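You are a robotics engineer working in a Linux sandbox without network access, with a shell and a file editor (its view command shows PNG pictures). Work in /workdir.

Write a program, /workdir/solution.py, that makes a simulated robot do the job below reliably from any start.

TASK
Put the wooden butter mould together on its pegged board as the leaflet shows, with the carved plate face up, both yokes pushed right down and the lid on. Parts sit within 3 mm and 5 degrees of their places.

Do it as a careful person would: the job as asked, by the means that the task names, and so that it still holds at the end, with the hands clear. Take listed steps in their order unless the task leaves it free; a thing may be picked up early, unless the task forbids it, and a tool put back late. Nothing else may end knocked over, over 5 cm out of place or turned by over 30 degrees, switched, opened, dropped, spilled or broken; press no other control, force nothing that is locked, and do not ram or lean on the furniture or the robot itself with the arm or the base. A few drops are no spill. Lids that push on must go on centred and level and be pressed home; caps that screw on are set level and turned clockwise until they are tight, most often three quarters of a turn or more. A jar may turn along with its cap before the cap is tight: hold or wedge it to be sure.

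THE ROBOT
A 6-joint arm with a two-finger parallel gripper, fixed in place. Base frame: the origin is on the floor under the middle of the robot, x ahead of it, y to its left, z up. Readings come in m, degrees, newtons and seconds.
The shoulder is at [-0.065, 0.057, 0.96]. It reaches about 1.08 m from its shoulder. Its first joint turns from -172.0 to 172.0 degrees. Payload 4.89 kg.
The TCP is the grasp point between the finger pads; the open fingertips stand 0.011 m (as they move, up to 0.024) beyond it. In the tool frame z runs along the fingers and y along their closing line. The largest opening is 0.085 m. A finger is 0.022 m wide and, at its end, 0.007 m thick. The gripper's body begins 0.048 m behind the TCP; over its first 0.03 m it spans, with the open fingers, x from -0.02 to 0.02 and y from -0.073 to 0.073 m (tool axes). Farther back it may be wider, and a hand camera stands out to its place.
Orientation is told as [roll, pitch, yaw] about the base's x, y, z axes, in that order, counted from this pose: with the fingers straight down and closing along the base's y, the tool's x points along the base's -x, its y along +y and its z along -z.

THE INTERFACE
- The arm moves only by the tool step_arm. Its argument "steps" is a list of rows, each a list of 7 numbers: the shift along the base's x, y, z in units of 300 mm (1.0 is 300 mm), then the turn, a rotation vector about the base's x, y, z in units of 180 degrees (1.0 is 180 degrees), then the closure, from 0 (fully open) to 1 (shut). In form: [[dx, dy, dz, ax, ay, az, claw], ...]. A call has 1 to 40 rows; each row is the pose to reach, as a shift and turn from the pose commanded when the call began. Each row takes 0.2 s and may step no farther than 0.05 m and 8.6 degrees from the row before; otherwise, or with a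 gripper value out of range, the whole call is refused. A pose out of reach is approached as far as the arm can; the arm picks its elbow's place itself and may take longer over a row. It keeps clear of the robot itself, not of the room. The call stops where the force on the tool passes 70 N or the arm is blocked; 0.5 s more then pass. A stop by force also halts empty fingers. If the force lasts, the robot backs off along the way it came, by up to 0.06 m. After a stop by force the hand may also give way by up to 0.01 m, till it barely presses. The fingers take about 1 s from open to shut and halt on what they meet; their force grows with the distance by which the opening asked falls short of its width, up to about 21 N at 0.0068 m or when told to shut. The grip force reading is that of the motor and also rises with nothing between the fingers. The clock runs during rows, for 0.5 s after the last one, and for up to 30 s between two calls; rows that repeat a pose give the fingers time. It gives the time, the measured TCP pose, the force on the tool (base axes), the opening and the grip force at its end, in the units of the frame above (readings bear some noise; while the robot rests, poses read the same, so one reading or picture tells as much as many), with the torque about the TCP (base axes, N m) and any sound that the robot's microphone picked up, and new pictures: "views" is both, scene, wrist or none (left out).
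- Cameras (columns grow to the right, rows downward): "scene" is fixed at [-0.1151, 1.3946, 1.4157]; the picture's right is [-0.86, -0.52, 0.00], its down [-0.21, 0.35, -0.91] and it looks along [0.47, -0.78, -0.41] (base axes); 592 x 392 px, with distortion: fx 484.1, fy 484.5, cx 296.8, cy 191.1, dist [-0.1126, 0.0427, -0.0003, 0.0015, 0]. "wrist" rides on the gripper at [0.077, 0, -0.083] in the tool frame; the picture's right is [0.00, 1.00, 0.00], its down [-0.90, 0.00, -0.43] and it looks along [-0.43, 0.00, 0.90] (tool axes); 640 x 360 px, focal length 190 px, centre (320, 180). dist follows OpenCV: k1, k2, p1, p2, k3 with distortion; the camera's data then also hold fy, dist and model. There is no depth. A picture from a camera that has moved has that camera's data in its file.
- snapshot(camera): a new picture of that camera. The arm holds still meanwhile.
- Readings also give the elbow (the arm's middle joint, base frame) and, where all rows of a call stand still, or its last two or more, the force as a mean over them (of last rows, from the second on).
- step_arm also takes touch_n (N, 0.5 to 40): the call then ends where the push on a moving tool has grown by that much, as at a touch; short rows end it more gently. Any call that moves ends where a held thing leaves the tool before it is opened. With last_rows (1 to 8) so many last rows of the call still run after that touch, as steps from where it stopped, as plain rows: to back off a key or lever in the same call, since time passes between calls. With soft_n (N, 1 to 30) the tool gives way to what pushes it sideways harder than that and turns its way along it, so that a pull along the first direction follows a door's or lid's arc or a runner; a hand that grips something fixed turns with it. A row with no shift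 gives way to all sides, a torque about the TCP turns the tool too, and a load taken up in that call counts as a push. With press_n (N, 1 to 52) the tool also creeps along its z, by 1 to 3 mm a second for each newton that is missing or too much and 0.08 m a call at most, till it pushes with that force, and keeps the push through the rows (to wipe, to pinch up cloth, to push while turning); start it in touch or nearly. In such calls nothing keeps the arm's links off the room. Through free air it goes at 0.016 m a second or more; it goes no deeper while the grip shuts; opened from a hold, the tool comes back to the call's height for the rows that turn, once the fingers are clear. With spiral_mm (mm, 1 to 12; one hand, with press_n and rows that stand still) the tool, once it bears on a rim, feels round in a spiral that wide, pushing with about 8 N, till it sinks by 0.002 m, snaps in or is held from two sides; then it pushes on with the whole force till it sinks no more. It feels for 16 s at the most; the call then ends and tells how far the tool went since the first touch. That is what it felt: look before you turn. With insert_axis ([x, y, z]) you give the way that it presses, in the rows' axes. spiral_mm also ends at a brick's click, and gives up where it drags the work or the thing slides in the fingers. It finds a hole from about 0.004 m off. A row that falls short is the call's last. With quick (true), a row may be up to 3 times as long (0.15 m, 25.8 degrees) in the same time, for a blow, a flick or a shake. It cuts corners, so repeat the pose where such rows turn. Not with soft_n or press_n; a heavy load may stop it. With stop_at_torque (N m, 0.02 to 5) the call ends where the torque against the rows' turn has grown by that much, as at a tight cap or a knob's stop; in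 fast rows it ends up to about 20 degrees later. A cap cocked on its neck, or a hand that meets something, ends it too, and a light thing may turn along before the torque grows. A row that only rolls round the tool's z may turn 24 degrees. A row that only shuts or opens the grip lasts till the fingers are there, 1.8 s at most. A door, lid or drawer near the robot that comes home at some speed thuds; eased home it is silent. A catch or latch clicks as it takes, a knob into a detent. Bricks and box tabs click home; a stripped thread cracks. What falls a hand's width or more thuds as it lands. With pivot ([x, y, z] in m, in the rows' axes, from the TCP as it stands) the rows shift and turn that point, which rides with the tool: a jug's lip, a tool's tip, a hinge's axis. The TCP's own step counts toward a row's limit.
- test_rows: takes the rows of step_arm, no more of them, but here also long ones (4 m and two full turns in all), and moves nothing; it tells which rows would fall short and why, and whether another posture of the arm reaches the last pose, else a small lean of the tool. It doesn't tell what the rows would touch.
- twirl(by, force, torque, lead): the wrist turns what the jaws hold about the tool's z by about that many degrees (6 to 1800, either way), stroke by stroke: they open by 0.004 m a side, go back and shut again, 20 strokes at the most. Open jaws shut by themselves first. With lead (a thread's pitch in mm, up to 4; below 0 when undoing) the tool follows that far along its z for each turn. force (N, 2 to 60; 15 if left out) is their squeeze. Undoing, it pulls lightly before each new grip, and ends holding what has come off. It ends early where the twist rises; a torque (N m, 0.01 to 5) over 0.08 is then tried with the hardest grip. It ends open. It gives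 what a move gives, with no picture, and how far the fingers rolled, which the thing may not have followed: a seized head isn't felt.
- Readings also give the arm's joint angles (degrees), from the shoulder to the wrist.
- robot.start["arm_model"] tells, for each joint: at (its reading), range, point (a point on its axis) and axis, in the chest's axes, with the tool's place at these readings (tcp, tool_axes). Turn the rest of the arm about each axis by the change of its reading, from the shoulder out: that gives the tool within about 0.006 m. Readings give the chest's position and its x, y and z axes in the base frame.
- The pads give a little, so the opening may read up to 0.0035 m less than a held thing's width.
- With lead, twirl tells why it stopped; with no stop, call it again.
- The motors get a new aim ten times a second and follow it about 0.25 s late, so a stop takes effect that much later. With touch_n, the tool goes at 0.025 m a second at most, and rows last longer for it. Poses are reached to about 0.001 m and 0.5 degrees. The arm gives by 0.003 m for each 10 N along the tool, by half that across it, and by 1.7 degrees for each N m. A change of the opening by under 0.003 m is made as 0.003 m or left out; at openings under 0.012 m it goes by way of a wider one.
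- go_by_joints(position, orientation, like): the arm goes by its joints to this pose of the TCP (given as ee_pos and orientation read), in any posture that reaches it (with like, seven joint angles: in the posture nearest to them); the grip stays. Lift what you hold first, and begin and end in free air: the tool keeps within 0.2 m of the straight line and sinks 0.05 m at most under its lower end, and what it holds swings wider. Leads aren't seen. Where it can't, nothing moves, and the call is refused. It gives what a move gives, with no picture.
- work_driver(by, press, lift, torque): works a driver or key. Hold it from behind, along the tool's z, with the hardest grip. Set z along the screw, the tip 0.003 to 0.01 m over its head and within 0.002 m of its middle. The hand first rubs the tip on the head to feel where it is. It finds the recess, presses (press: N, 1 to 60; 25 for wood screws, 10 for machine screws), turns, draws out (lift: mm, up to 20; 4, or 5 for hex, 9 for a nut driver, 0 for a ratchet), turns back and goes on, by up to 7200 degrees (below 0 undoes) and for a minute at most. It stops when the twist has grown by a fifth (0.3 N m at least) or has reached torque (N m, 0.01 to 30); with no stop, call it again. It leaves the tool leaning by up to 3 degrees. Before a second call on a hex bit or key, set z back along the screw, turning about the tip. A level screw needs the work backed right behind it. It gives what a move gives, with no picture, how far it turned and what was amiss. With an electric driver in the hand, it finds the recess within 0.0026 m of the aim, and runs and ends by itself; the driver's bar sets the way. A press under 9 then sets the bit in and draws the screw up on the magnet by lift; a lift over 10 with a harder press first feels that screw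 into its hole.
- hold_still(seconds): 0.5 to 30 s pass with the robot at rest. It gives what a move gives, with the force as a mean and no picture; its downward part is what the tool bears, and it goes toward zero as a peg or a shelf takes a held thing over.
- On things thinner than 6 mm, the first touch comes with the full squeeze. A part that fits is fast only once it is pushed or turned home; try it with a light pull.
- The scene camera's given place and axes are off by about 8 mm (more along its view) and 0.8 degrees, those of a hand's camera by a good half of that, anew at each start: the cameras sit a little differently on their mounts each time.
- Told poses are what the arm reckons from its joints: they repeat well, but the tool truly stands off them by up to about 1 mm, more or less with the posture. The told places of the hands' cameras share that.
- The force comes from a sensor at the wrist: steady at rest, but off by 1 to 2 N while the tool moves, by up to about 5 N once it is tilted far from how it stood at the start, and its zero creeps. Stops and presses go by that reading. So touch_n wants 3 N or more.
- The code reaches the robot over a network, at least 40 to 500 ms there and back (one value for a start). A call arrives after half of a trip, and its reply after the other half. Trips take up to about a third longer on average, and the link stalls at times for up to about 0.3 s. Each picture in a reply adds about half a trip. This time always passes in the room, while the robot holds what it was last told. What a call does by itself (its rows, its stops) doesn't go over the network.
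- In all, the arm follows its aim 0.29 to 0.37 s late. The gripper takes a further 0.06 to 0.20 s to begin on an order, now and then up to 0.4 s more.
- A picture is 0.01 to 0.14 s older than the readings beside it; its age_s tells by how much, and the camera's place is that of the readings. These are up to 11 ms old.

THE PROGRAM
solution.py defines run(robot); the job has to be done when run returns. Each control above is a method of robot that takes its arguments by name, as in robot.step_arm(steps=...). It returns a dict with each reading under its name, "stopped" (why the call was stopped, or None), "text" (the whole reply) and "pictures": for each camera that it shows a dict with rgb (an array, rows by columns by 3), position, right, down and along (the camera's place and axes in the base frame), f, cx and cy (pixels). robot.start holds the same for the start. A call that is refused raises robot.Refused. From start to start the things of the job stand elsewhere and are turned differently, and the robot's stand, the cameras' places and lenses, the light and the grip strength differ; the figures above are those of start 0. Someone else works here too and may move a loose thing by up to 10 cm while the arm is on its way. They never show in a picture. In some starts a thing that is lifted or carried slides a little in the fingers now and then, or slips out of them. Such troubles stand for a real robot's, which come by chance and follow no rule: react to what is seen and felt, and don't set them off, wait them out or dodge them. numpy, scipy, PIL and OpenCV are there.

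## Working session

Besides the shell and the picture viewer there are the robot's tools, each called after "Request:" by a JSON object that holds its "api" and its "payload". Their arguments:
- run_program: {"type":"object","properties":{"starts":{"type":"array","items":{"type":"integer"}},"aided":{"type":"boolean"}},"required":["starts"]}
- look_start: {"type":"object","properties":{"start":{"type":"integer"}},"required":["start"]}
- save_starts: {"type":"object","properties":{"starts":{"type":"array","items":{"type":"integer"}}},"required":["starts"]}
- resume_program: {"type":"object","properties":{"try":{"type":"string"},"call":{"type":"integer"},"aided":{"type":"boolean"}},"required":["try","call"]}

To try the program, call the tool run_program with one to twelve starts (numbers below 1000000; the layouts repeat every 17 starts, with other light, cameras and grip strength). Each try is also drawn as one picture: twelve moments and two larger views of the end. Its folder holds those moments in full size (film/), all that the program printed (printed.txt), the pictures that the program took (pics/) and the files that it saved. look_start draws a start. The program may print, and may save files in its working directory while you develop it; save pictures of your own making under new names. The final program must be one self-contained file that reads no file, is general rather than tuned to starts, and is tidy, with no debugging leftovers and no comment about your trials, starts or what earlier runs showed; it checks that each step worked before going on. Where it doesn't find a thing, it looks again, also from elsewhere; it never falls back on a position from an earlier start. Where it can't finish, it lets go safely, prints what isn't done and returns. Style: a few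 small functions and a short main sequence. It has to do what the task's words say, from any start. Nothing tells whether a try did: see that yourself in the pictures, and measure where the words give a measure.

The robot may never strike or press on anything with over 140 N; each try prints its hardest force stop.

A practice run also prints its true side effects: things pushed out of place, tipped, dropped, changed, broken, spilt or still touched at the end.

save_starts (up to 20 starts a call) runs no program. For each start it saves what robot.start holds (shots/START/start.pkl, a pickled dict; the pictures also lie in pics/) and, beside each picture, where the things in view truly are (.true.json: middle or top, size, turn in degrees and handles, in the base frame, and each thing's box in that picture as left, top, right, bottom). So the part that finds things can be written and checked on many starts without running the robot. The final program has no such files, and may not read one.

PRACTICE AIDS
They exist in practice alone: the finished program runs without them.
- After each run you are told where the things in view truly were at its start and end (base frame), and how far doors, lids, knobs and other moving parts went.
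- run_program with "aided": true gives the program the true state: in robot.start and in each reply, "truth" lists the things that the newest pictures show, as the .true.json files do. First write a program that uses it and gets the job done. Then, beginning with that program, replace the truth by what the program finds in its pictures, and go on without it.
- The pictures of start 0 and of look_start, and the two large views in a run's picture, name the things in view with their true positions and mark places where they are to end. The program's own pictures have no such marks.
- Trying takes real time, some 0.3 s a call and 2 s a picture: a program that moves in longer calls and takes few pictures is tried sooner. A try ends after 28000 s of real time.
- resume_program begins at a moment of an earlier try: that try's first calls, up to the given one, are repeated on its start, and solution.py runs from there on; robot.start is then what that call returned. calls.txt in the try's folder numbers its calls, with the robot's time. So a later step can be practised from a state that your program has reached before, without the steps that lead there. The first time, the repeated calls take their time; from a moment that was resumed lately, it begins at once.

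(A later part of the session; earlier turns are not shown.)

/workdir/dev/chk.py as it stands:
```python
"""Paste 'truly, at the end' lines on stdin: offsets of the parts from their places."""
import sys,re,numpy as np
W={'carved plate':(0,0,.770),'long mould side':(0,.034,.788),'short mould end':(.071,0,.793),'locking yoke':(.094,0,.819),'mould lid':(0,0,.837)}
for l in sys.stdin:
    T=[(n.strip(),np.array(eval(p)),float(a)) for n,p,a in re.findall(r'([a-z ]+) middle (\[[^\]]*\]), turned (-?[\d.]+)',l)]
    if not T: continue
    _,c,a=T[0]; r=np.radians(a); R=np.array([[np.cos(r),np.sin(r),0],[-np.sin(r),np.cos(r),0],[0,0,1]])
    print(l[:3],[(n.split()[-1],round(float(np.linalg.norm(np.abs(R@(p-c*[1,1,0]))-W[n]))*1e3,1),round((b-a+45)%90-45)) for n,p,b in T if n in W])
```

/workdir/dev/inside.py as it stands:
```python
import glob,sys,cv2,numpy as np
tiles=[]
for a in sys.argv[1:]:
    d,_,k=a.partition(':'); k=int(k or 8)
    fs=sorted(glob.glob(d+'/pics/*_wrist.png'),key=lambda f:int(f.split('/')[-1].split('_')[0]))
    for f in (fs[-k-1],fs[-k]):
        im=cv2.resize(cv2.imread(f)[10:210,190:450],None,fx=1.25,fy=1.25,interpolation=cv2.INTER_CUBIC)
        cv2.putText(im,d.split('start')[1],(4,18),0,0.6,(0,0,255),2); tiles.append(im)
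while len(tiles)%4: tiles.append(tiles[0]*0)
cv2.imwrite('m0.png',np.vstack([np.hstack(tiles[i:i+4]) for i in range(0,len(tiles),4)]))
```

View /workdir/m1.png

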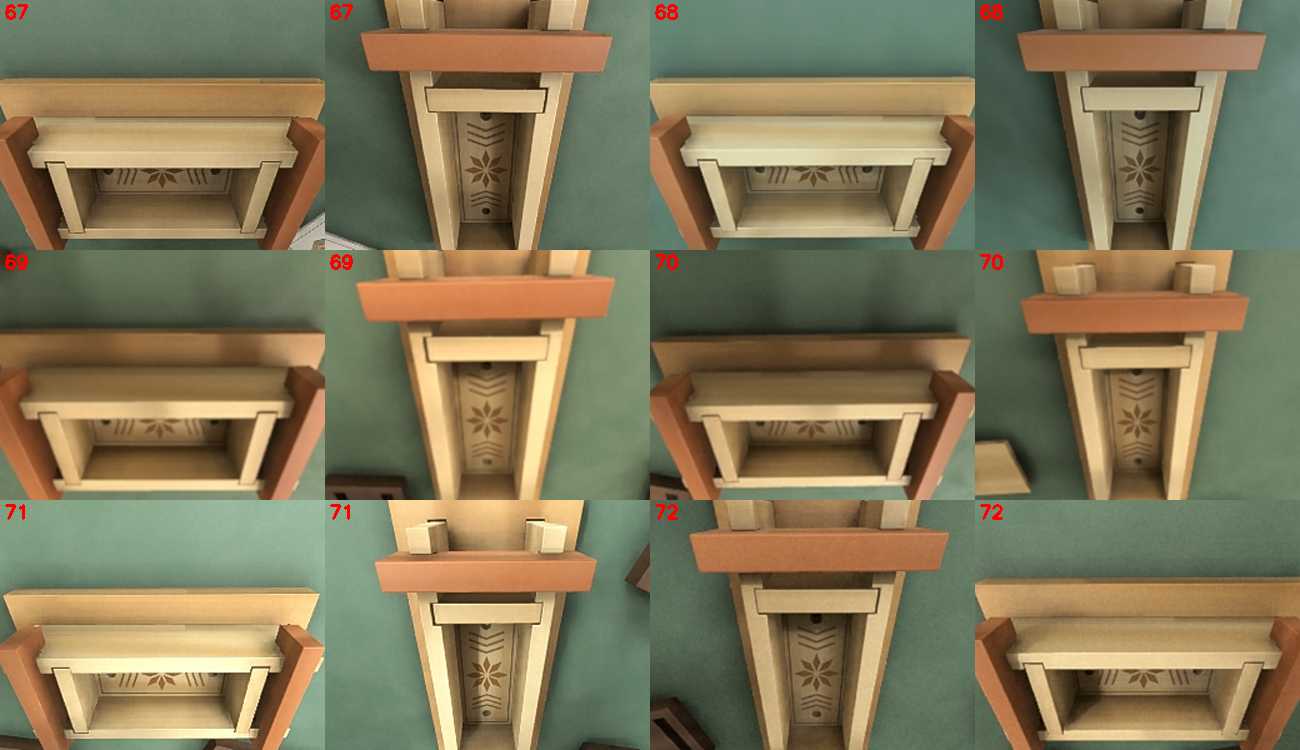

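View /workdir/m0.png

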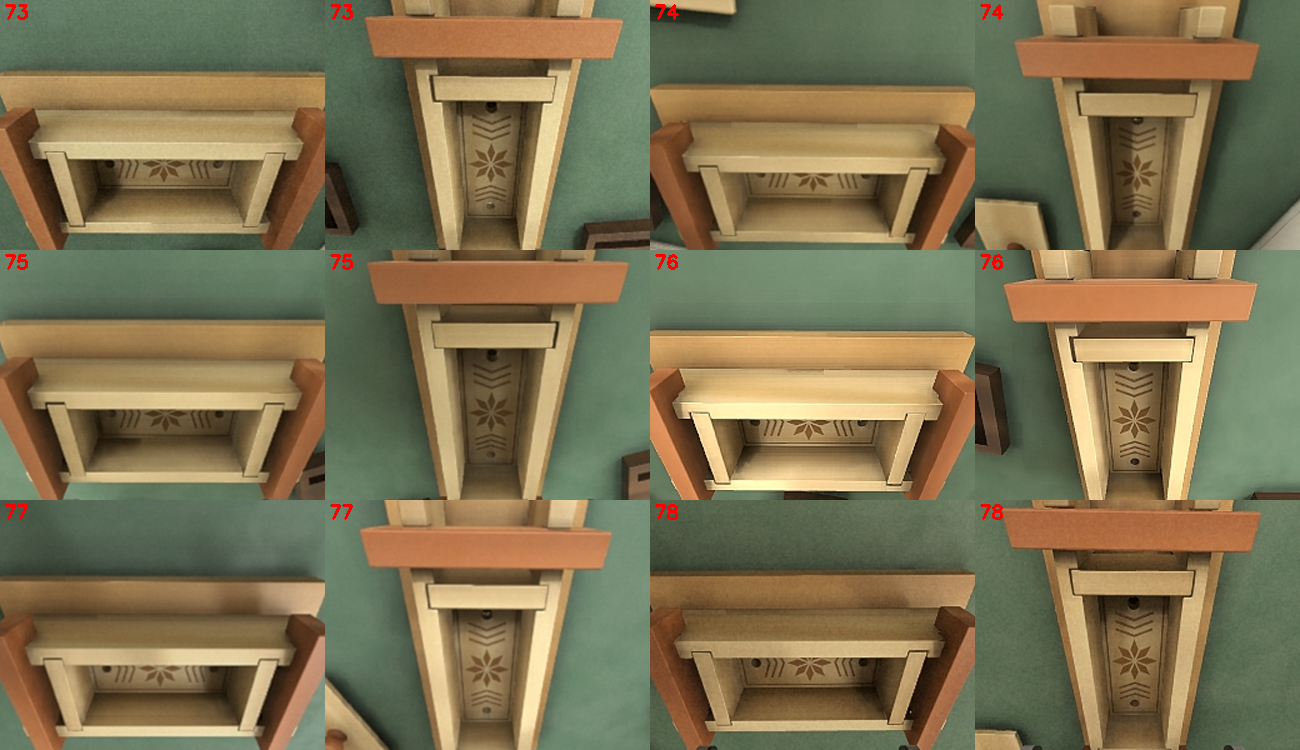

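Request:
{"api": "run_program", "payload": {"starts": [79,80,81,82,83,101,202,303,404,505,606,707]}}

```text
start 79: the program ran to its end; ended at 544 s after 304 calls; force stops 0; side effects: none; picture: runs/050_start79/film.png
truly, at the start (base frame, m): mould board middle [0.624, 0.359, 0.755], turned -3.0 degrees; carved plate middle [1.014, 0.151, 0.748], turned -28.0 degrees; long mould side middle [0.416, 0.608, 0.786], turned -36.0 degrees; short mould end middle [0.829, 0.269, 0.781], turned -80.0 degrees; locking yoke middle [0.288, 0.558, 0.759], turned 24.0 degrees; long mould side middle [0.45, 0.655, 0.786], turned 144.0 degrees; short mould end middle [0.839, 0.212, 0.781], turned -80.0 degrees; locking yoke middle [0.321, 0.365, 0.759], turned -29.0 degrees; mould lid middle [0.737, 0.064, 0.765], turned 153.0 degrees; long draining holder middle [0.433, 0.631, 0.751], turned -36.0 degrees
truly, at the end (base frame, m): mould board middle [0.624, 0.36, 0.755], turned -3.0 degrees; long mould side middle [0.622, 0.326, 0.788], turned -3.0 degrees; short mould end middle [0.553, 0.363, 0.793], turned -3.0 degrees; locking yoke middle [0.718, 0.355, 0.819], turned -3.0 degrees; long mould side middle [0.625, 0.394, 0.788], turned 177.0 degrees; short mould end middle [0.694, 0.355, 0.793], turned -3.0 degrees; locking yoke middle [0.529, 0.365, 0.819], turned -3.0 degrees; mould lid middle [0.623, 0.36, 0.837], turned 177.0 degrees; short draining holder middle [0.834, 0.24, 0.751], turned -80.0 degrees; butter mould leaflet middle [0.919, 0.524, 0.873], turned -44.0 degrees; long draining holder middle [0.433, 0.631, 0.751], turned -36.0 degrees
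The butter mould is assembled.

start 80: the program ran to its end; ended at 601 s after 293 calls; force stops 0; side effects: none; picture: runs/050_start80/film.png
truly, at the start (base frame, m): mould board middle [0.622, 0.156, 0.755], turned -6.0 degrees; carved plate middle [0.868, -0.099, 0.748], turned -26.0 degrees; long mould side middle [0.716, 0.455, 0.786], turned -88.0 degrees; short mould end middle [0.713, 0.029, 0.781], turned -78.0 degrees; locking yoke middle [0.613, 0.504, 0.759], turned 88.0 degrees; long mould side middle [0.774, 0.457, 0.786], turned 92.0 degrees; short mould end middle [0.725, -0.028, 0.781], turned -78.0 degrees; locking yoke middle [0.581, 0.314, 0.759], turned -114.0 degrees; mould lid middle [0.452, -0.028, 0.765], turned -58.0 degrees; short draining holder middle [0.719, 0.001, 0.751], turned -78.0 degrees; long draining holder middle [0.745, 0.456, 0.751], turned -88.0 degrees
truly, at the end (base frame, m): mould board middle [0.622, 0.16, 0.755], turned -6.0 degrees; long mould side middle [0.625, 0.194, 0.788], turned 174.0 degrees; locking yoke middle [0.528, 0.17, 0.819], turned 174.0 degrees; long mould side middle [0.618, 0.126, 0.788], turned -6.0 degrees; locking yoke middle [0.715, 0.15, 0.819], turned -6.0 degrees; mould lid middle [0.622, 0.159, 0.837], turned -6.0 degrees; short draining holder middle [0.719, 0.001, 0.751], turned -78.0 degrees; butter mould leaflet middle [0.971, 0.257, 0.873], turned -93.0 degrees; long draining holder middle [0.745, 0.456, 0.751], turned -88.0 degrees
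The butter mould is assembled.

start 81: the program ran to its end; ended at 1027 s after 475 calls; force stops 0; side effects: none; picture: runs/050_start81/film.png
truly, at the start (base frame, m): mould board middle [0.636, 0.244, 0.755], turned 29.0 degrees; carved plate middle [0.808, -0.149, 0.748], turned -96.0 degrees; long mould side middle [0.749, 0.506, 0.786], turned -82.0 degrees; short mould end middle [0.82, 0.045, 0.781], turned -121.0 degrees; locking yoke middle [0.54, 0.58, 0.759], turned 169.0 degrees; long mould side middle [0.807, 0.515, 0.786], turned 98.0 degrees; short mould end middle [0.791, -0.005, 0.781], turned -121.0 degrees; locking yoke middle [0.575, 0.428, 0.759], turned -119.0 degrees; mould lid middle [0.658, 0.003, 0.765], turned -80.0 degrees; short draining holder middle [0.805, 0.02, 0.751], turned -121.0 degrees
truly, at the end (base frame, m): mould board middle [0.636, 0.244, 0.755], turned 28.0 degrees; long mould side middle [0.62, 0.274, 0.788], turned -152.0 degrees; locking yoke middle [0.553, 0.199, 0.819], turned 27.0 degrees; long mould side middle [0.651, 0.214, 0.788], turned 28.0 degrees; short mould end middle [0.573, 0.21, 0.793], turned -152.0 degrees; locking yoke middle [0.719, 0.288, 0.819], turned -153.0 degrees; mould lid middle [0.636, 0.244, 0.837], turned 28.0 degrees; long draining holder middle [0.778, 0.511, 0.751], turned -82.0 degrees; short draining holder middle [0.805, 0.02, 0.751], turned -121.0 degrees; butter mould leaflet middle [1.02, 0.183, 0.873], turned -89.0 degrees
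Setback: the arm was stopped in row 10: the held thing left the tool; the commanded pose is now the measured one.
Setback: the arm was stopped in row 20: the held thing left the tool; the commanded pose is now the measured one.
Setback: the arm was stopped in row 1: the held thing left the tool; the commanded pose is now the measured one.
The butter mould is assembled.

start 82: the program ran to its end; ended at 620 s after 306 calls; force stops 0; side effects: none; picture: runs/050_start82/film.png
truly, at the start (base frame, m): mould board middle [0.615, 0.341, 0.755], turned 96.0 degrees; carved plate middle [0.926, -0.182, 0.748], turned -114.0 degrees; long mould side middle [0.763, 0.53, 0.786], turned -82.0 degrees; short mould end middle [0.829, 0.11, 0.781], turned -64.0 degrees; locking yoke middle [0.675, 0.619, 0.759], turned 149.0 degrees; long mould side middle [0.821, 0.538, 0.786], turned 98.0 degrees; short mould end middle [0.854, 0.057, 0.781], turned -64.0 degrees; locking yoke middle [0.63, 0.506, 0.759], turned -83.0 degrees; mould lid middle [0.648, -0.047, 0.765], turned -34.0 degrees
truly, at the end (base frame, m): mould board middle [0.618, 0.341, 0.755], turned 96.0 degrees; long mould side middle [0.585, 0.337, 0.788], turned -84.0 degrees; short mould end middle [0.626, 0.271, 0.793], turned -84.0 degrees; locking yoke middle [0.628, 0.248, 0.819], turned 97.0 degrees; long mould side middle [0.652, 0.345, 0.788], turned 96.0 degrees; short mould end middle [0.611, 0.412, 0.793], turned -84.0 degrees; locking yoke middle [0.608, 0.435, 0.819], turned -83.0 degrees; mould lid middle [0.618, 0.342, 0.837], turned 96.0 degrees; long draining holder middle [0.792, 0.534, 0.751], turned -82.0 degrees; short draining holder middle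 [0.841, 0.084, 0.751], turned -64.0 degrees
The butter mould is assembled.

start 83: the program ran to its end; ended at 738 s after 392 calls; force stops 0; side effects: none; picture: runs/050_start83/film.png
truly, at the start (base frame, m): mould board middle [0.343, 0.447, 0.755], turned -69.0 degrees; carved plate middle [0.816, 0.34, 0.748], turned -57.0 degrees; long mould side middle [0.276, 0.795, 0.786], turned -23.0 degrees; short mould end middle [0.54, 0.57, 0.781], turned -66.0 degrees; locking yoke middle [0.081, 0.651, 0.759], turned 168.0 degrees; long mould side middle [0.299, 0.848, 0.786], turned 157.0 degrees; short mould end middle [0.564, 0.517, 0.781], turned -66.0 degrees; locking yoke middle [0.172, 0.582, 0.759], turned 97.0 degrees; mould lid middle [0.63, 0.303, 0.765], turned 53.0 degrees; short draining holder middle [0.552, 0.544, 0.751], turned -66.0 degrees
truly, at the end (base frame, m): mould board middle [0.342, 0.448, 0.755], turned -69.0 degrees; long mould side middle [0.374, 0.46, 0.788], turned 111.0 degrees; short mould end middle [0.316, 0.514, 0.793], turned -69.0 degrees; locking yoke middle [0.376, 0.36, 0.819], turned 111.0 degrees; long mould side middle [0.31, 0.436, 0.788], turned -69.0 degrees; short mould end middle [0.368, 0.382, 0.793], turned -69.0 degrees; locking yoke middle [0.308, 0.535, 0.819], turned 111.0 degrees; mould lid middle [0.343, 0.449, 0.837], turned 111.0 degrees; short draining holder middle [0.552, 0.544, 0.751], turned -66.0 degrees; long draining holder middle [0.287, 0.821, 0.751], turned -23.0 degrees
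Setback: the arm was stopped in row 20: the held thing left the tool; the commanded pose is now the measured one.
Setback: the arm was stopped in row 1: the held thing left the tool; the commanded pose is now the measured one.
The butter mould is assembled.

start 101: the program ran to its end; ended at 685 s after 354 calls; force stops 0; side effects: none; picture: runs/050_start101/film.png
truly, at the start (base frame, m): mould board middle [0.674, 0.197, 0.755], turned -141.0 degrees; carved plate middle [0.754, -0.251, 0.748], turned 29.0 degrees; long mould side middle [0.765, 0.521, 0.786], turned -107.0 degrees; short mould end middle [0.79, -0.024, 0.781], turned -83.0 degrees; locking yoke middle [0.587, 0.473, 0.759], turned 10.0 degrees; long mould side middle [0.82, 0.504, 0.786], turned 73.0 degrees; short mould end middle [0.797, -0.081, 0.781], turned -83.0 degrees; locking yoke middle [0.663, 0.415, 0.759], turned 8.0 degrees; mould lid middle [0.612, -0.094, 0.765], turned -161.0 degrees; long draining holder middle [0.792, 0.513, 0.751], turned -107.0 degrees
truly, at the end (base frame, m): mould board middle [0.674, 0.193, 0.755], turned -142.0 degrees; long mould side middle [0.652, 0.22, 0.788], turned -142.0 degrees; short mould end middle [0.617, 0.149, 0.793], turned -142.0 degrees; locking yoke middle [0.6, 0.134, 0.819], turned -141.0 degrees; long mould side middle [0.695, 0.166, 0.788], turned 38.0 degrees; locking yoke middle [0.747, 0.252, 0.819], turned -142.0 degrees; mould lid middle [0.675, 0.194, 0.837], turned -142.0 degrees; short draining holder middle [0.793, -0.053, 0.751], turned -83.0 degrees; butter mould leaflet middle [0.99, 0.107, 0.873], turned -85.0 degrees; long draining holder middle [0.792, 0.513, 0.751], turned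 -107.0 degrees
The butter mould is assembled.

start 202: the program ran to its end; ended at 985 s after 419 calls; force stops 0; side effects: none; picture: runs/050_start202/film.png
truly, at the start (base frame, m): mould board middle [0.343, 0.447, 0.755], turned -69.0 degrees; carved plate middle [0.816, 0.34, 0.748], turned -57.0 degrees; long mould side middle [0.276, 0.795, 0.786], turned -23.0 degrees; short mould end middle [0.54, 0.57, 0.781], turned -66.0 degrees; locking yoke middle [0.081, 0.651, 0.759], turned 168.0 degrees; long mould side middle [0.299, 0.848, 0.786], turned 157.0 degrees; short mould end middle [0.564, 0.517, 0.781], turned -66.0 degrees; locking yoke middle [0.172, 0.582, 0.759], turned 97.0 degrees; mould lid middle [0.63, 0.303, 0.765], turned 53.0 degrees
truly, at the end (base frame, m): mould board middle [0.351, 0.446, 0.755], turned -72.0 degrees; long mould side middle [0.384, 0.456, 0.788], turned 108.0 degrees; short mould end middle [0.33, 0.513, 0.793], turned -72.0 degrees; locking yoke middle [0.381, 0.357, 0.819], turned 108.0 degrees; long mould side middle [0.319, 0.435, 0.788], turned -72.0 degrees; locking yoke middle [0.322, 0.535, 0.819], turned 109.0 degrees; mould lid middle [0.35, 0.446, 0.837], turned 108.0 degrees; short draining holder middle [0.552, 0.544, 0.751], turned -66.0 degrees; long draining holder middle [0.287, 0.821, 0.751], turned -23.0 degrees
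Setback: the arm was stopped in row 5: the held thing left the tool; the commanded pose is now the measured one.
Setback: the yoke does not sit right.
The butter mould is assembled.

start 303: the program ran to its end; ended at 736 s after 366 calls; force stops 0; side effects: none; picture: runs/050_start303/film.png
truly, at the start (base frame, m): mould board middle [0.615, 0.341, 0.755], turned 96.0 degrees; carved plate middle [0.926, -0.181, 0.748], turned -114.0 degrees; long mould side middle [0.763, 0.53, 0.786], turned -82.0 degrees; short mould end middle [0.829, 0.11, 0.781], turned -64.0 degrees; locking yoke middle [0.675, 0.619, 0.759], turned 149.0 degrees; long mould side middle [0.821, 0.538, 0.786], turned 98.0 degrees; short mould end middle [0.854, 0.058, 0.781], turned -64.0 degrees; locking yoke middle [0.63, 0.507, 0.759], turned -83.0 degrees; mould lid middle [0.648, -0.046, 0.765], turned -34.0 degrees
truly, at the end (base frame, m): mould board middle [0.622, 0.339, 0.755], turned 96.0 degrees; long mould side middle [0.589, 0.337, 0.788], turned -84.0 degrees; short mould end middle [0.63, 0.27, 0.793], turned -85.0 degrees; locking yoke middle [0.613, 0.434, 0.819], turned 96.0 degrees; long mould side middle [0.656, 0.343, 0.788], turned 96.0 degrees; short mould end middle [0.615, 0.411, 0.793], turned -84.0 degrees; locking yoke middle [0.632, 0.247, 0.819], turned -84.0 degrees; mould lid middle [0.622, 0.341, 0.837], turned 96.0 degrees; long draining holder middle [0.792, 0.534, 0.751], turned -81.0 degrees; short draining holder middle [0.841, 0.084, 0.751], turned -64.0 degrees
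Setback: the arm was stopped in row 6: the held thing left the tool; the commanded pose is now the measured one.
The butter mould is assembled.

start 404: the program ran to its end; ended at 865 s after 423 calls; force stops 0; side effects: none; picture: runs/050_start404/film.png
truly, at the start (base frame, m): mould board middle [0.636, 0.244, 0.755], turned 29.0 degrees; carved plate middle [0.808, -0.149, 0.748], turned -96.0 degrees; long mould side middle [0.749, 0.506, 0.786], turned -82.0 degrees; short mould end middle [0.82, 0.045, 0.781], turned -121.0 degrees; locking yoke middle [0.54, 0.58, 0.759], turned 169.0 degrees; long mould side middle [0.807, 0.515, 0.786], turned 98.0 degrees; short mould end middle [0.791, -0.005, 0.781], turned -121.0 degrees; locking yoke middle [0.575, 0.428, 0.759], turned -119.0 degrees; mould lid middle [0.658, 0.003, 0.765], turned -80.0 degrees; short draining holder middle [0.805, 0.02, 0.751], turned -121.0 degrees
truly, at the end (base frame, m): mould board middle [0.639, 0.241, 0.755], turned 30.0 degrees; long mould side middle [0.622, 0.27, 0.788], turned -150.0 degrees; short mould end middle [0.7, 0.276, 0.793], turned -150.0 degrees; locking yoke middle [0.557, 0.194, 0.819], turned 30.0 degrees; long mould side middle [0.656, 0.212, 0.788], turned 30.0 degrees; short mould end middle [0.577, 0.206, 0.793], turned -150.0 degrees; locking yoke middle [0.721, 0.287, 0.819], turned -150.0 degrees; mould lid middle [0.639, 0.242, 0.837], turned 30.0 degrees; long draining holder middle [0.778, 0.511, 0.751], turned -82.0 degrees; short draining holder middle [0.805, 0.02, 0.751], turned -121.0 degrees; butter mould leaflet middle [1.02, 0.183, 0.873], turned -89.0 degrees
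Setback: the yoke does not sit right.
Setback: the mould does not look as it should.
The butter mould is assembled.

start 505: the program ran to its end; ended at 535 s after 304 calls; force stops 0; side effects: none; picture: runs/050_start505/film.png
truly, at the start (base frame, m): mould board middle [0.622, 0.156, 0.755], turned -6.0 degrees; carved plate middle [0.868, -0.099, 0.748], turned -26.0 degrees; long mould side middle [0.716, 0.456, 0.786], turned -88.0 degrees; short mould end middle [0.713, 0.029, 0.781], turned -78.0 degrees; locking yoke middle [0.613, 0.505, 0.759], turned 88.0 degrees; long mould side middle [0.774, 0.457, 0.786], turned 92.0 degrees; short mould end middle [0.725, -0.027, 0.781], turned -78.0 degrees; locking yoke middle [0.58, 0.314, 0.759], turned -114.0 degrees; mould lid middle [0.452, -0.027, 0.765], turned -58.0 degrees; short draining holder middle [0.719, 0.001, 0.751], turned -78.0 degrees
truly, at the end (base frame, m): mould board middle [0.621, 0.157, 0.755], turned -6.0 degrees; long mould side middle [0.624, 0.191, 0.788], turned 174.0 degrees; locking yoke middle [0.527, 0.166, 0.819], turned 174.0 degrees; long mould side middle [0.617, 0.123, 0.788], turned -6.0 degrees; short mould end middle [0.692, 0.151, 0.793], turned -6.0 degrees; locking yoke middle [0.714, 0.148, 0.819], turned -6.0 degrees; mould lid middle [0.62, 0.157, 0.837], turned -6.0 degrees; short draining holder middle [0.719, 0.001, 0.751], turned -78.0 degrees; butter mould leaflet middle [0.971, 0.258, 0.873], turned -93.0 degrees; long draining holder middle [0.745, 0.457, 0.751], turned -88.0 degrees
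The butter mould is assembled.

start 606: the program ran to its end; ended at 543 s after 301 calls; force stops 0; side effects: none; picture: runs/050_start606/film.png
truly, at the start (base frame, m): mould board middle [0.624, 0.359, 0.755], turned -3.0 degrees; carved plate middle [1.014, 0.151, 0.748], turned -28.0 degrees; long mould side middle [0.416, 0.608, 0.786], turned -36.0 degrees; short mould end middle [0.829, 0.269, 0.781], turned -80.0 degrees; locking yoke middle [0.288, 0.558, 0.759], turned 24.0 degrees; long mould side middle [0.45, 0.655, 0.786], turned 144.0 degrees; short mould end middle [0.839, 0.212, 0.781], turned -80.0 degrees; locking yoke middle [0.321, 0.365, 0.759], turned -29.0 degrees; mould lid middle [0.737, 0.064, 0.765], turned 153.0 degrees; short draining holder middle [0.834, 0.24, 0.751], turned -80.0 degrees
truly, at the end (base frame, m): mould board middle [0.621, 0.36, 0.755], turned -4.0 degrees; long mould side middle [0.618, 0.326, 0.788], turned -4.0 degrees; short mould end middle [0.55, 0.364, 0.793], turned -3.0 degrees; locking yoke middle [0.714, 0.354, 0.819], turned -4.0 degrees; long mould side middle [0.622, 0.395, 0.788], turned 176.0 degrees; locking yoke middle [0.527, 0.366, 0.819], turned -3.0 degrees; mould lid middle [0.621, 0.36, 0.837], turned 176.0 degrees; short draining holder middle [0.834, 0.24, 0.751], turned -80.0 degrees; butter mould leaflet middle [0.919, 0.524, 0.873], turned -44.0 degrees; long draining holder middle [0.433, 0.631, 0.751], turned -36.0 degrees
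The butter mould is assembled.

start 707: the program ran to its end; ended at 765 s after 384 calls; force stops 0; side effects: none; picture: runs/050_start707/film.png
truly, at the start (base frame, m): mould board middle [0.574, 0.249, 0.755], turned -39.0 degrees; carved plate middle [0.747, -0.181, 0.748], turned 163.0 degrees; long mould side middle [0.709, 0.553, 0.786], turned -110.0 degrees; short mould end middle [0.745, 0.073, 0.781], turned -83.0 degrees; locking yoke middle [0.477, 0.558, 0.759], turned 11.0 degrees; long mould side middle [0.763, 0.533, 0.786], turned 70.0 degrees; short mould end middle [0.752, 0.016, 0.781], turned -83.0 degrees; locking yoke middle [0.522, 0.453, 0.759], turned -62.0 degrees; mould lid middle [0.599, -0.016, 0.765], turned 139.0 degrees
truly, at the end (base frame, m): mould board middle [0.576, 0.251, 0.755], turned -39.0 degrees; long mould side middle [0.598, 0.278, 0.788], turned 141.0 degrees; short mould end middle [0.521, 0.295, 0.793], turned -39.0 degrees; locking yoke middle [0.65, 0.192, 0.819], turned -39.0 degrees; long mould side middle [0.555, 0.225, 0.788], turned -39.0 degrees; short mould end middle [0.632, 0.206, 0.793], turned -39.0 degrees; locking yoke middle [0.503, 0.31, 0.819], turned -39.0 degrees; mould lid middle [0.576, 0.252, 0.837], turned 141.0 degrees; short draining holder middle [0.748, 0.044, 0.751], turned -83.0 degrees; butter mould leaflet middle [0.954, 0.195, 0.873], turned -93.0 degrees; long draining holder middle [0.736, 0.543, 0.751], turned -110.0 degrees
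Setback: the arm was stopped in row 3: the held thing left the tool; the commanded pose is now the measured one.
The butter mould is assembled.
```

```bash
cd /workdir; cat > dev/strip.py <<'EOF'
import glob,sys,cv2,numpy as np
tiles=[]
for a in sys.argv[1:]:
    d,lo,hi=a.split(':')
    fs=sorted(glob.glob(d+'/pics/*_wrist.png'),key=lambda f:int(f.split('/')[-1].split('_')[0]))
    for i in range(len(fs))[int(lo):int(hi)]:
        im=cv2.resize(cv2.imread(fs[i]),None,fx=0.5,fy=0.5,interpolation=cv2.INTER_AREA)
        cv2.putText(im,d.split('start')[1]+f' #{i}',(4,18),0,0.6,(0,0,255),2); tiles.append(im)
while len(tiles)%4: tiles.append(tiles[0]*0)
cv2.imwrite('m0.png',np.vstack([np.hstack(tiles[i:i+4]) for i in range(0,len(tiles),4)]))
EOF
python3 dev/strip.py runs/049_start71:14:26; sed -n 30,62p runs/049_start71/calls.txt | cut -c1-150
```

```text
30 56.7 s step_arm
31 56.8 s snapshot
32 59.3 s step_arm
33 59.4 s snapshot
34 72.6 s step_arm
35 77.4 s step_arm
36 77.5 s snapshot
37 78.6 s step_arm
38 81.3 s step_arm
39 83.5 s step_arm
40 85.0 s step_arm
41 90.2 s step_arm
42 90.3 s snapshot
43 93.4 s step_arm
44 93.5 s snapshot
45 96.6 s step_arm
46 96.7 s snapshot
47 99.5 s step_arm
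48 99.6 s snapshot
49 102.7 s step_arm
50 102.8 s snapshot
51 105.9 s step_arm
52 106.0 s snapshot
53 112.9 s step_arm
54 114.6 s step_arm
55 114.7 s snapshot
56 119.0 s step_arm
57 119.1 s snapshot
58 123.4 s step_arm
59 123.5 s snapshot
60 127.8 s step_arm
61 127.9 s snapshot
62 134.3 s step_arm
```

View /workdir/m0.png

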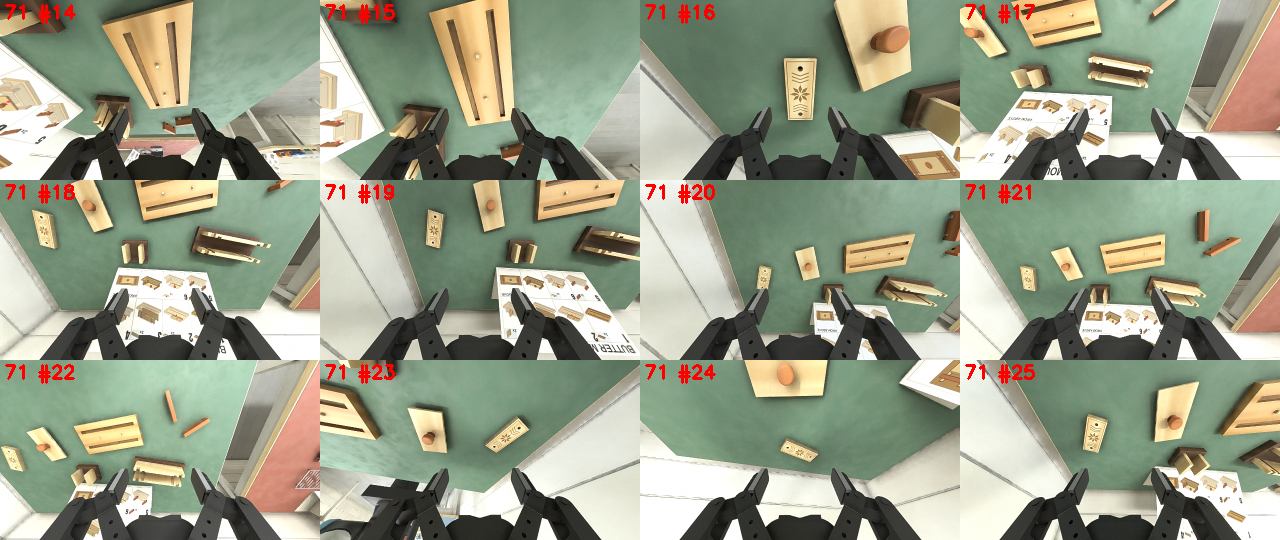

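```bash
cd /workdir; python3 dev/chk.py <<'EOF'
79 mould board middle [0.624, 0.36, 0.755], turned -3.0 degrees; long mould side middle [0.622, 0.326, 0.788], turned -3.0 degrees; short mould end middle [0.553, 0.363, 0.793], turned -3.0 degrees; locking yoke middle [0.718, 0.355, 0.819], turned -3.0 degrees; long mould side middle [0.625, 0.394, 0.788], turned 177.0 degrees; short mould end middle [0.694, 0.355, 0.793], turned -3.0 degrees; locking yoke middle [0.529, 0.365, 0.819], turned -3.0 degrees; mould lid middle [0.623, 0.36, 0.837], turned 177.0 degrees
80 mould board middle [0.622, 0.16, 0.755], turned -6.0 degrees; long mould side middle [0.625, 0.194, 0.788], turned 174.0 degrees; locking yoke middle [0.528, 0.17, 0.819], turned 174.0 degrees; long mould side middle [0.618, 0.126, 0.788], turned -6.0 degrees; locking yoke middle [0.715, 0.15, 0.819], turned -6.0 degrees; mould lid middle [0.622, 0.159, 0.837], turned -6.0 degrees
81 mould board middle [0.636, 0.244, 0.755], turned 28.0 degrees; long mould side middle [0.62, 0.274, 0.788], turned -152.0 degrees; locking yoke middle [0.553, 0.199, 0.819], turned 27.0 degrees; long mould side middle [0.651, 0.214, 0.788], turned 28.0 degrees; short mould end middle [0.573, 0.21, 0.793], turned -152.0 degrees; locking yoke middle [0.719, 0.288, 0.819], turned -153.0 degrees; mould lid middle [0.636, 0.244, 0.837], turned 28.0 degrees
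82 mould board middle [0.618, 0.341, 0.755], turned 96.0 degrees; long mould side middle [0.585, 0.337, 0.788], turned -84.0 degrees; short mould end middle [0.626, 0.271, 0.793], turned -84.0 degrees; locking yoke middle [0.628, 0.248, 0.819], turned 97.0 degrees; long mould side middle [0.652, 0.345, 0.788], turned 96.0 degrees; short mould end middle [0.611, 0.412, 0.793], turned -84.0 degrees; locking yoke middle [0.608, 0.435, 0.819], turned -83.0 degrees; mould lid middle [0.618, 0.342, 0.837], turned 96.0 degrees
83 mould board middle [0.342, 0.448, 0.755], turned -69.0 degrees; long mould side middle [0.374, 0.46, 0.788], turned 111.0 degrees; short mould end middle [0.316, 0.514, 0.793], turned -69.0 degrees; locking yoke middle [0.376, 0.36, 0.819], turned 111.0 degrees; long mould side middle [0.31, 0.436, 0.788], turned -69.0 degrees; short mould end middle [0.368, 0.382, 0.793], turned -69.0 degrees; locking yoke middle [0.308, 0.535, 0.819], turned 111.0 degrees; mould lid middle [0.343, 0.449, 0.837], turned 111.0 degrees
101 mould board middle [0.674, 0.193, 0.755], turned -142.0 degrees; long mould side middle [0.652, 0.22, 0.788], turned -142.0 degrees; short mould end middle [0.617, 0.149, 0.793], turned -142.0 degrees; locking yoke middle [0.6, 0.134, 0.819], turned -141.0 degrees; long mould side middle [0.695, 0.166, 0.788], turned 38.0 degrees; locking yoke middle [0.747, 0.252, 0.819], turned -142.0 degrees; mould lid middle [0.675, 0.194, 0.837], turned -142.0 degrees
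202 mould board middle [0.351, 0.446, 0.755], turned -72.0 degrees; long mould side middle [0.384, 0.456, 0.788], turned 108.0 degrees; short mould end middle [0.33, 0.513, 0.793], turned -72.0 degrees; locking yoke middle [0.381, 0.357, 0.819], turned 108.0 degrees; long mould side middle [0.319, 0.435, 0.788], turned -72.0 degrees; locking yoke middle [0.322, 0.535, 0.819], turned 109.0 degrees; mould lid middle [0.35, 0.446, 0.837], turned 108.0 degrees
303 mould board middle [0.622, 0.339, 0.755], turned 96.0 degrees; long mould side middle [0.589, 0.337, 0.788], turned -84.0 degrees; short mould end middle [0.63, 0.27, 0.793], turned -85.0 degrees; locking yoke middle [0.613, 0.434, 0.819], turned 96.0 degrees; long mould side middle [0.656, 0.343, 0.788], turned 96.0 degrees; short mould end middle [0.615, 0.411, 0.793], turned -84.0 degrees; locking yoke middle [0.632, 0.247, 0.819], turned -84.0 degrees; mould lid middle [0.622, 0.341, 0.837], turned 96.0 degrees
404 mould board middle [0.639, 0.241, 0.755], turned 30.0 degrees; long mould side middle [0.622, 0.27, 0.788], turned -150.0 degrees; short mould end middle [0.7, 0.276, 0.793], turned -150.0 degrees; locking yoke middle [0.557, 0.194, 0.819], turned 30.0 degrees; long mould side middle [0.656, 0.212, 0.788], turned 30.0 degrees; short mould end middle [0.577, 0.206, 0.793], turned -150.0 degrees; locking yoke middle [0.721, 0.287, 0.819], turned -150.0 degrees; mould lid middle [0.639, 0.242, 0.837], turned 30.0 degrees
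505 mould board middle [0.621, 0.157, 0.755], turned -6.0 degrees; long mould side middle [0.624, 0.191, 0.788], turned 174.0 degrees; locking yoke middle [0.527, 0.166, 0.819], turned 174.0 degrees; long mould side middle [0.617, 0.123, 0.788], turned -6.0 degrees; short mould end middle [0.692, 0.151, 0.793], turned -6.0 degrees; locking yoke middle [0.714, 0.148, 0.819], turned -6.0 degrees; mould lid middle [0.62, 0.157, 0.837], turned -6.0 degrees
606 mould board middle [0.621, 0.36, 0.755], turned -4.0 degrees; long mould side middle [0.618, 0.326, 0.788], turned -4.0 degrees; short mould end middle [0.55, 0.364, 0.793], turned -3.0 degrees; locking yoke middle [0.714, 0.354, 0.819], turned -4.0 degrees; long mould side middle [0.622, 0.395, 0.788], turned 176.0 degrees; locking yoke middle [0.527, 0.366, 0.819], turned -3.0 degrees; mould lid middle [0.621, 0.36, 0.837], turned 176.0 degrees
707 mould board middle [0.576, 0.251, 0.755], turned -39.0 degrees; long mould side middle [0.598, 0.278, 0.788], turned 141.0 degrees; short mould end middle [0.521, 0.295, 0.793], turned -39.0 degrees; locking yoke middle [0.65, 0.192, 0.819], turned -39.0 degrees; long mould side middle [0.555, 0.225, 0.788], turned -39.0 degrees; short mould end middle [0.632, 0.206, 0.793], turned -39.0 degrees; locking yoke middle [0.503, 0.31, 0.819], turned -39.0 degrees; mould lid middle [0.576, 0.252, 0.837], turned 141.0 degrees
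EOF
python3 dev/inside.py runs/050_start79 runs/050_start8[0-3] runs/050_start101; cp m0.png m1.png; python3 dev/inside.py runs/050_start[2-7]0?; cp m0.png z.png; for s in 202 404 101; do ls runs/050_start$s/pics/*wrist.png | wc -l; done; python3 dev/strip.py runs/050_start404:-48:-8
```

```text
79  [('side', 0.2, 0), ('end', 0.7, 0), ('yoke', 0.2, 0), ('side', 0.8, 0), ('end', 1.6, 0), ('yoke', 1.1, 0), ('lid', 1.0, 0)]
80  [('side', 0.6, 0), ('yoke', 0.5, 0), ('side', 0.5, 0), ('yoke', 0.5, 0), ('lid', 1.0, 0)]
81  [('side', 0.0, 0), ('yoke', 0.9, -1), ('side', 1.0, 0), ('end', 0.7, 0), ('yoke', 0.1, -1), ('lid', 0.0, 0)]
82  [('side', 0.9, 0), ('end', 0.8, 0), ('yoke', 0.5, 1), ('side', 0.5, 0), ('end', 0.6, 0), ('yoke', 0.5, 1), ('lid', 1.0, 0)]
83  [('side', 0.3, 0), ('end', 0.6, 0), ('yoke', 0.4, 0), ('side', 0.3, 0), ('end', 0.6, 0), ('yoke', 0.8, 0), ('lid', 1.4, 0)]
101 [('side', 1.1, 0), ('end', 1.1, 0), ('yoke', 1.1, 1), ('side', 0.2, 0), ('yoke', 1.6, 0), ('lid', 1.4, 0)]
202 [('side', 0.8, 0), ('end', 1.1, 0), ('yoke', 1.0, 0), ('side', 0.6, 0), ('yoke', 0.4, 1), ('lid', 1.0, 0)]
303 [('side', 1.8, 0), ('end', 1.7, -1), ('yoke', 1.7, 0), ('side', 0.5, 0), ('end', 1.5, 0), ('yoke', 1.5, 0), ('lid', 2.0, 0)]
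404 [('side', 0.4, 0), ('end', 0.7, 0), ('yoke', 0.6, 0), ('side', 0.4, 0), ('end', 0.7, 0), ('yoke', 1.2, 0), ('lid', 1.0, 0)]
505 [('side', 0.6, 0), ('yoke', 1.0, 0), ('side', 0.5, 0), ('end', 1.5, 0), ('yoke', 1.0, 0), ('lid', 1.0, 0)]
606 [('side', 0.6, 0), ('end', 1.0, 1), ('yoke', 1.0, 0), ('side', 1.7, 0), ('yoke', 0.6, 1), ('lid', 0.0, 0)]
707 [('side', 0.8, 0), ('end', 0.7, 0), ('yoke', 1.0, 0), ('side', 0.6, 0), ('end', 0.9, 0), ('yoke', 0.2, 0), ('lid', 1.0, 0)]
112
111
102
```

View /workdir/m1.png

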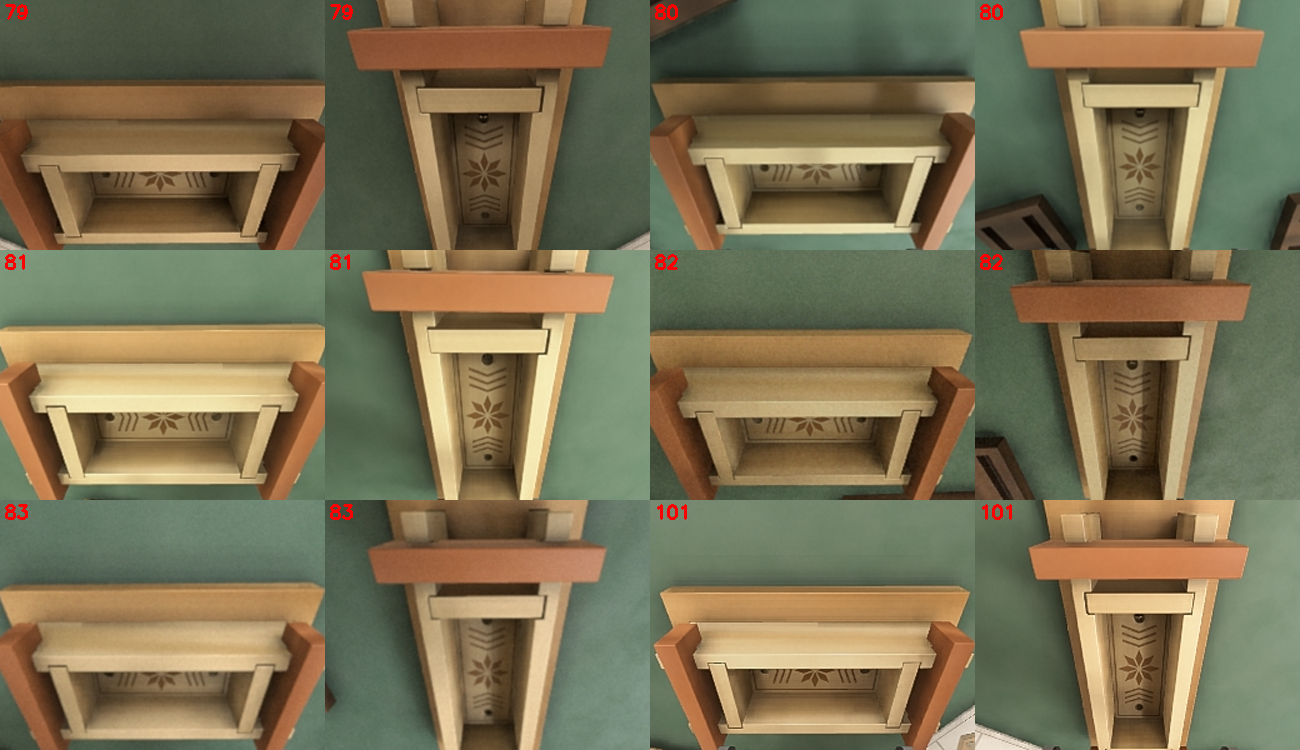

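View /workdir/z.png

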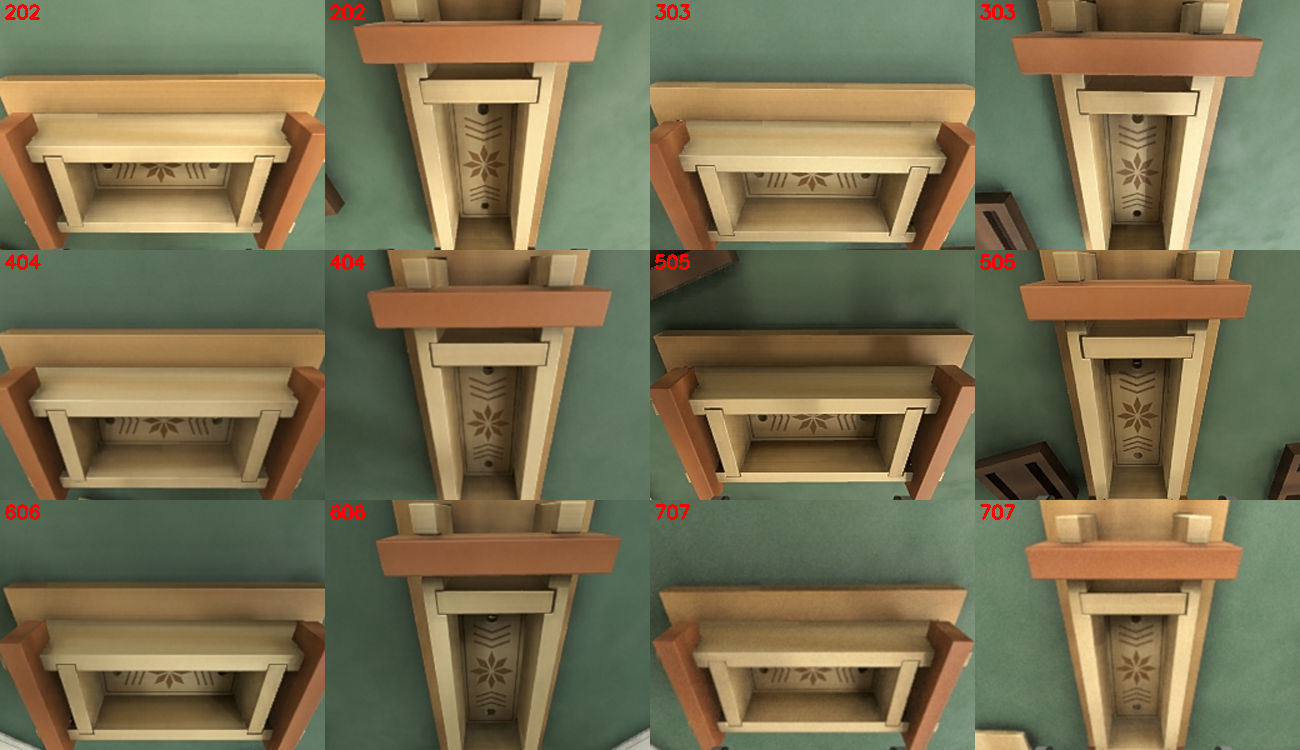

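View /workdir/m0.png

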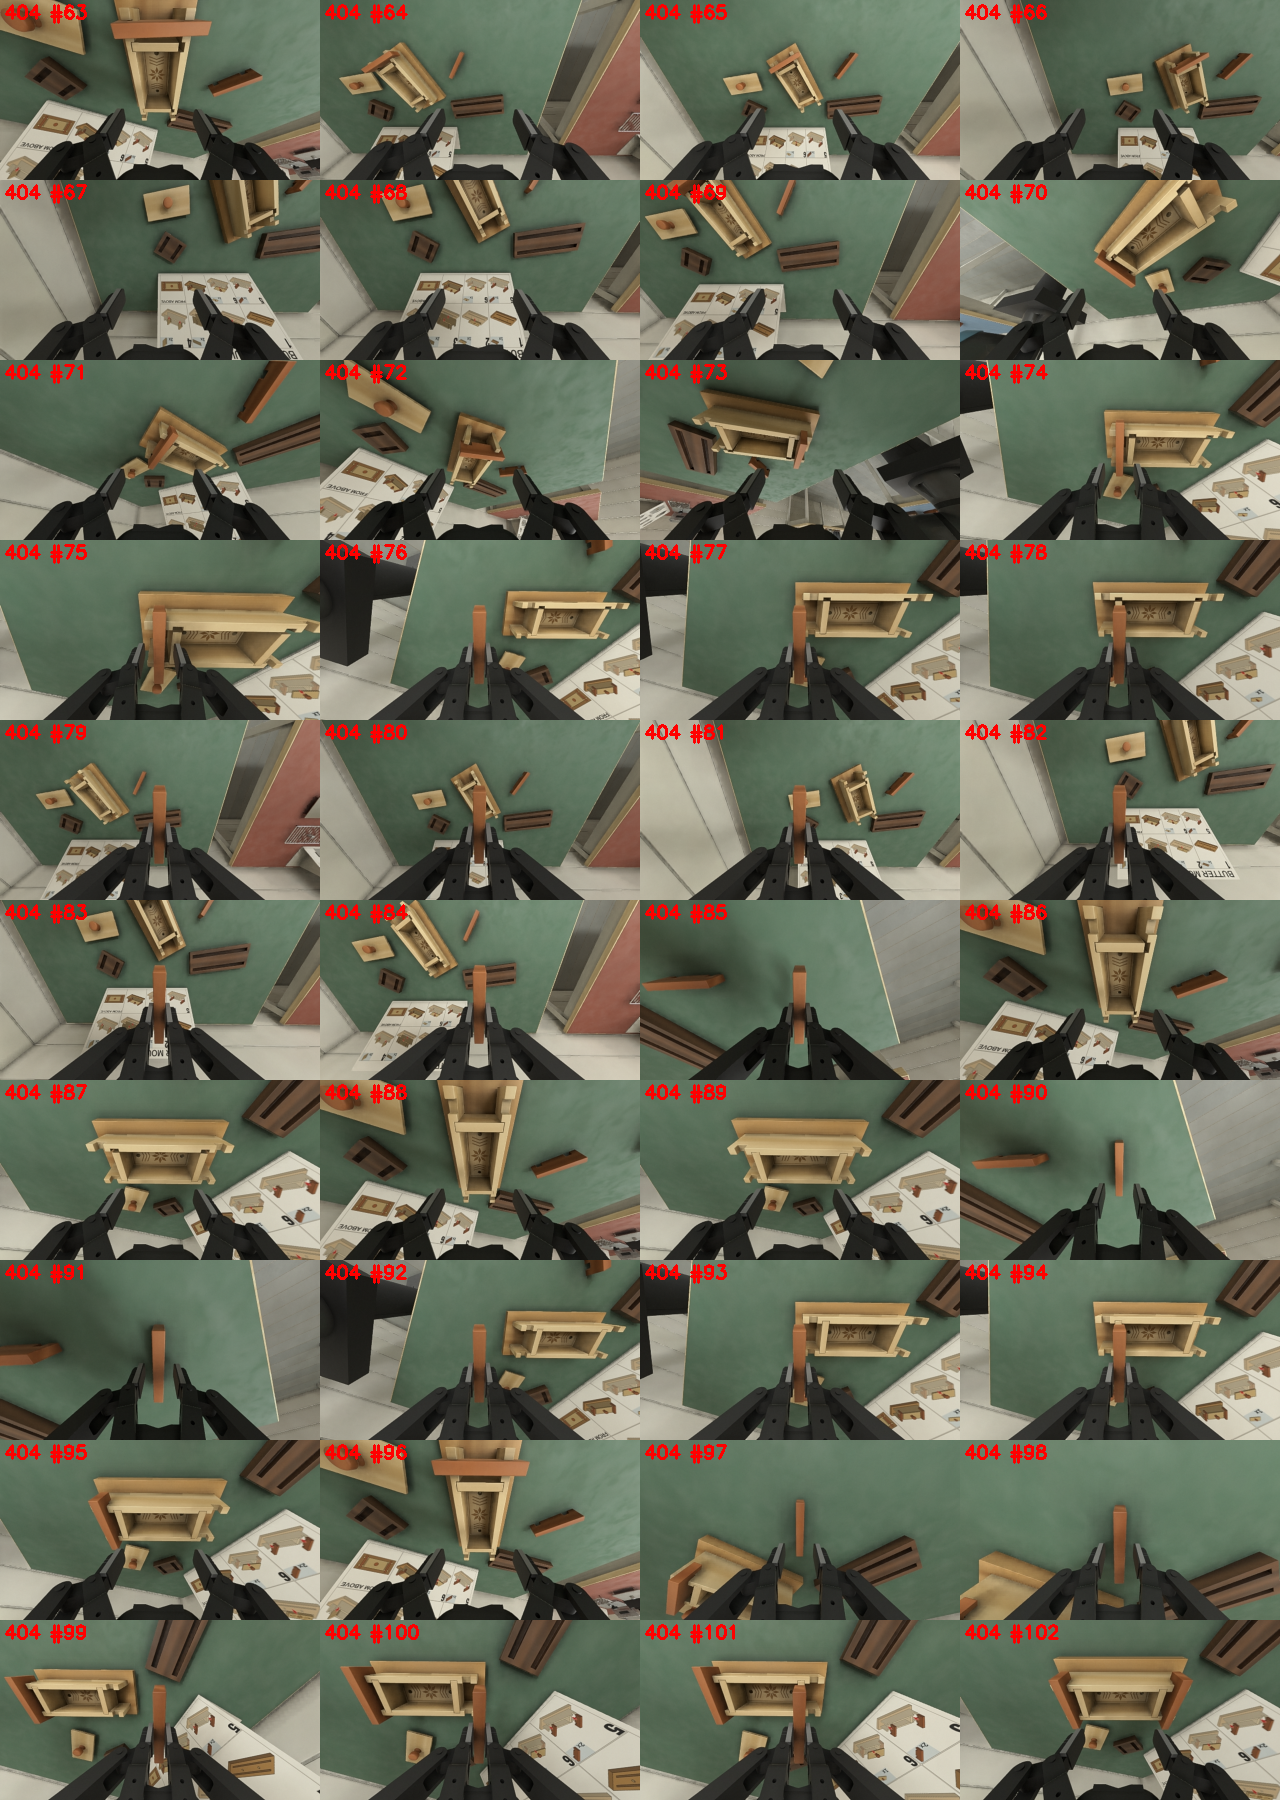

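```bash
cd /workdir; cat > dev/crop.py <<'EOF'
import glob,sys,cv2,numpy as np
tiles=[]
for a in sys.argv[1:]:
    d,lo,hi=a.split(':')
    fs=sorted(glob.glob(d+'/pics/*_wrist.png'),key=lambda f:int(f.split('/')[-1].split('_')[0]))
    for i in range(len(fs))[int(lo):int(hi)]:
        im=cv2.imread(fs[i])[20:300,160:480].copy()
        cv2.putText(im,d.split('start')[1]+f' #{i}',(4,18),0,0.6,(0,0,255),2); tiles.append(im)
while len(tiles)%4: tiles.append(tiles[0]*0)
cv2.imwrite('m0.png',np.vstack([np.hstack(tiles[i:i+4]) for i in range(0,len(tiles),4)]))
EOF
python3 dev/crop.py runs/050_start404:54:66; cp m0.png m1.png; python3 dev/strip.py runs/050_start202:60:96
```

```text
(no output)
```

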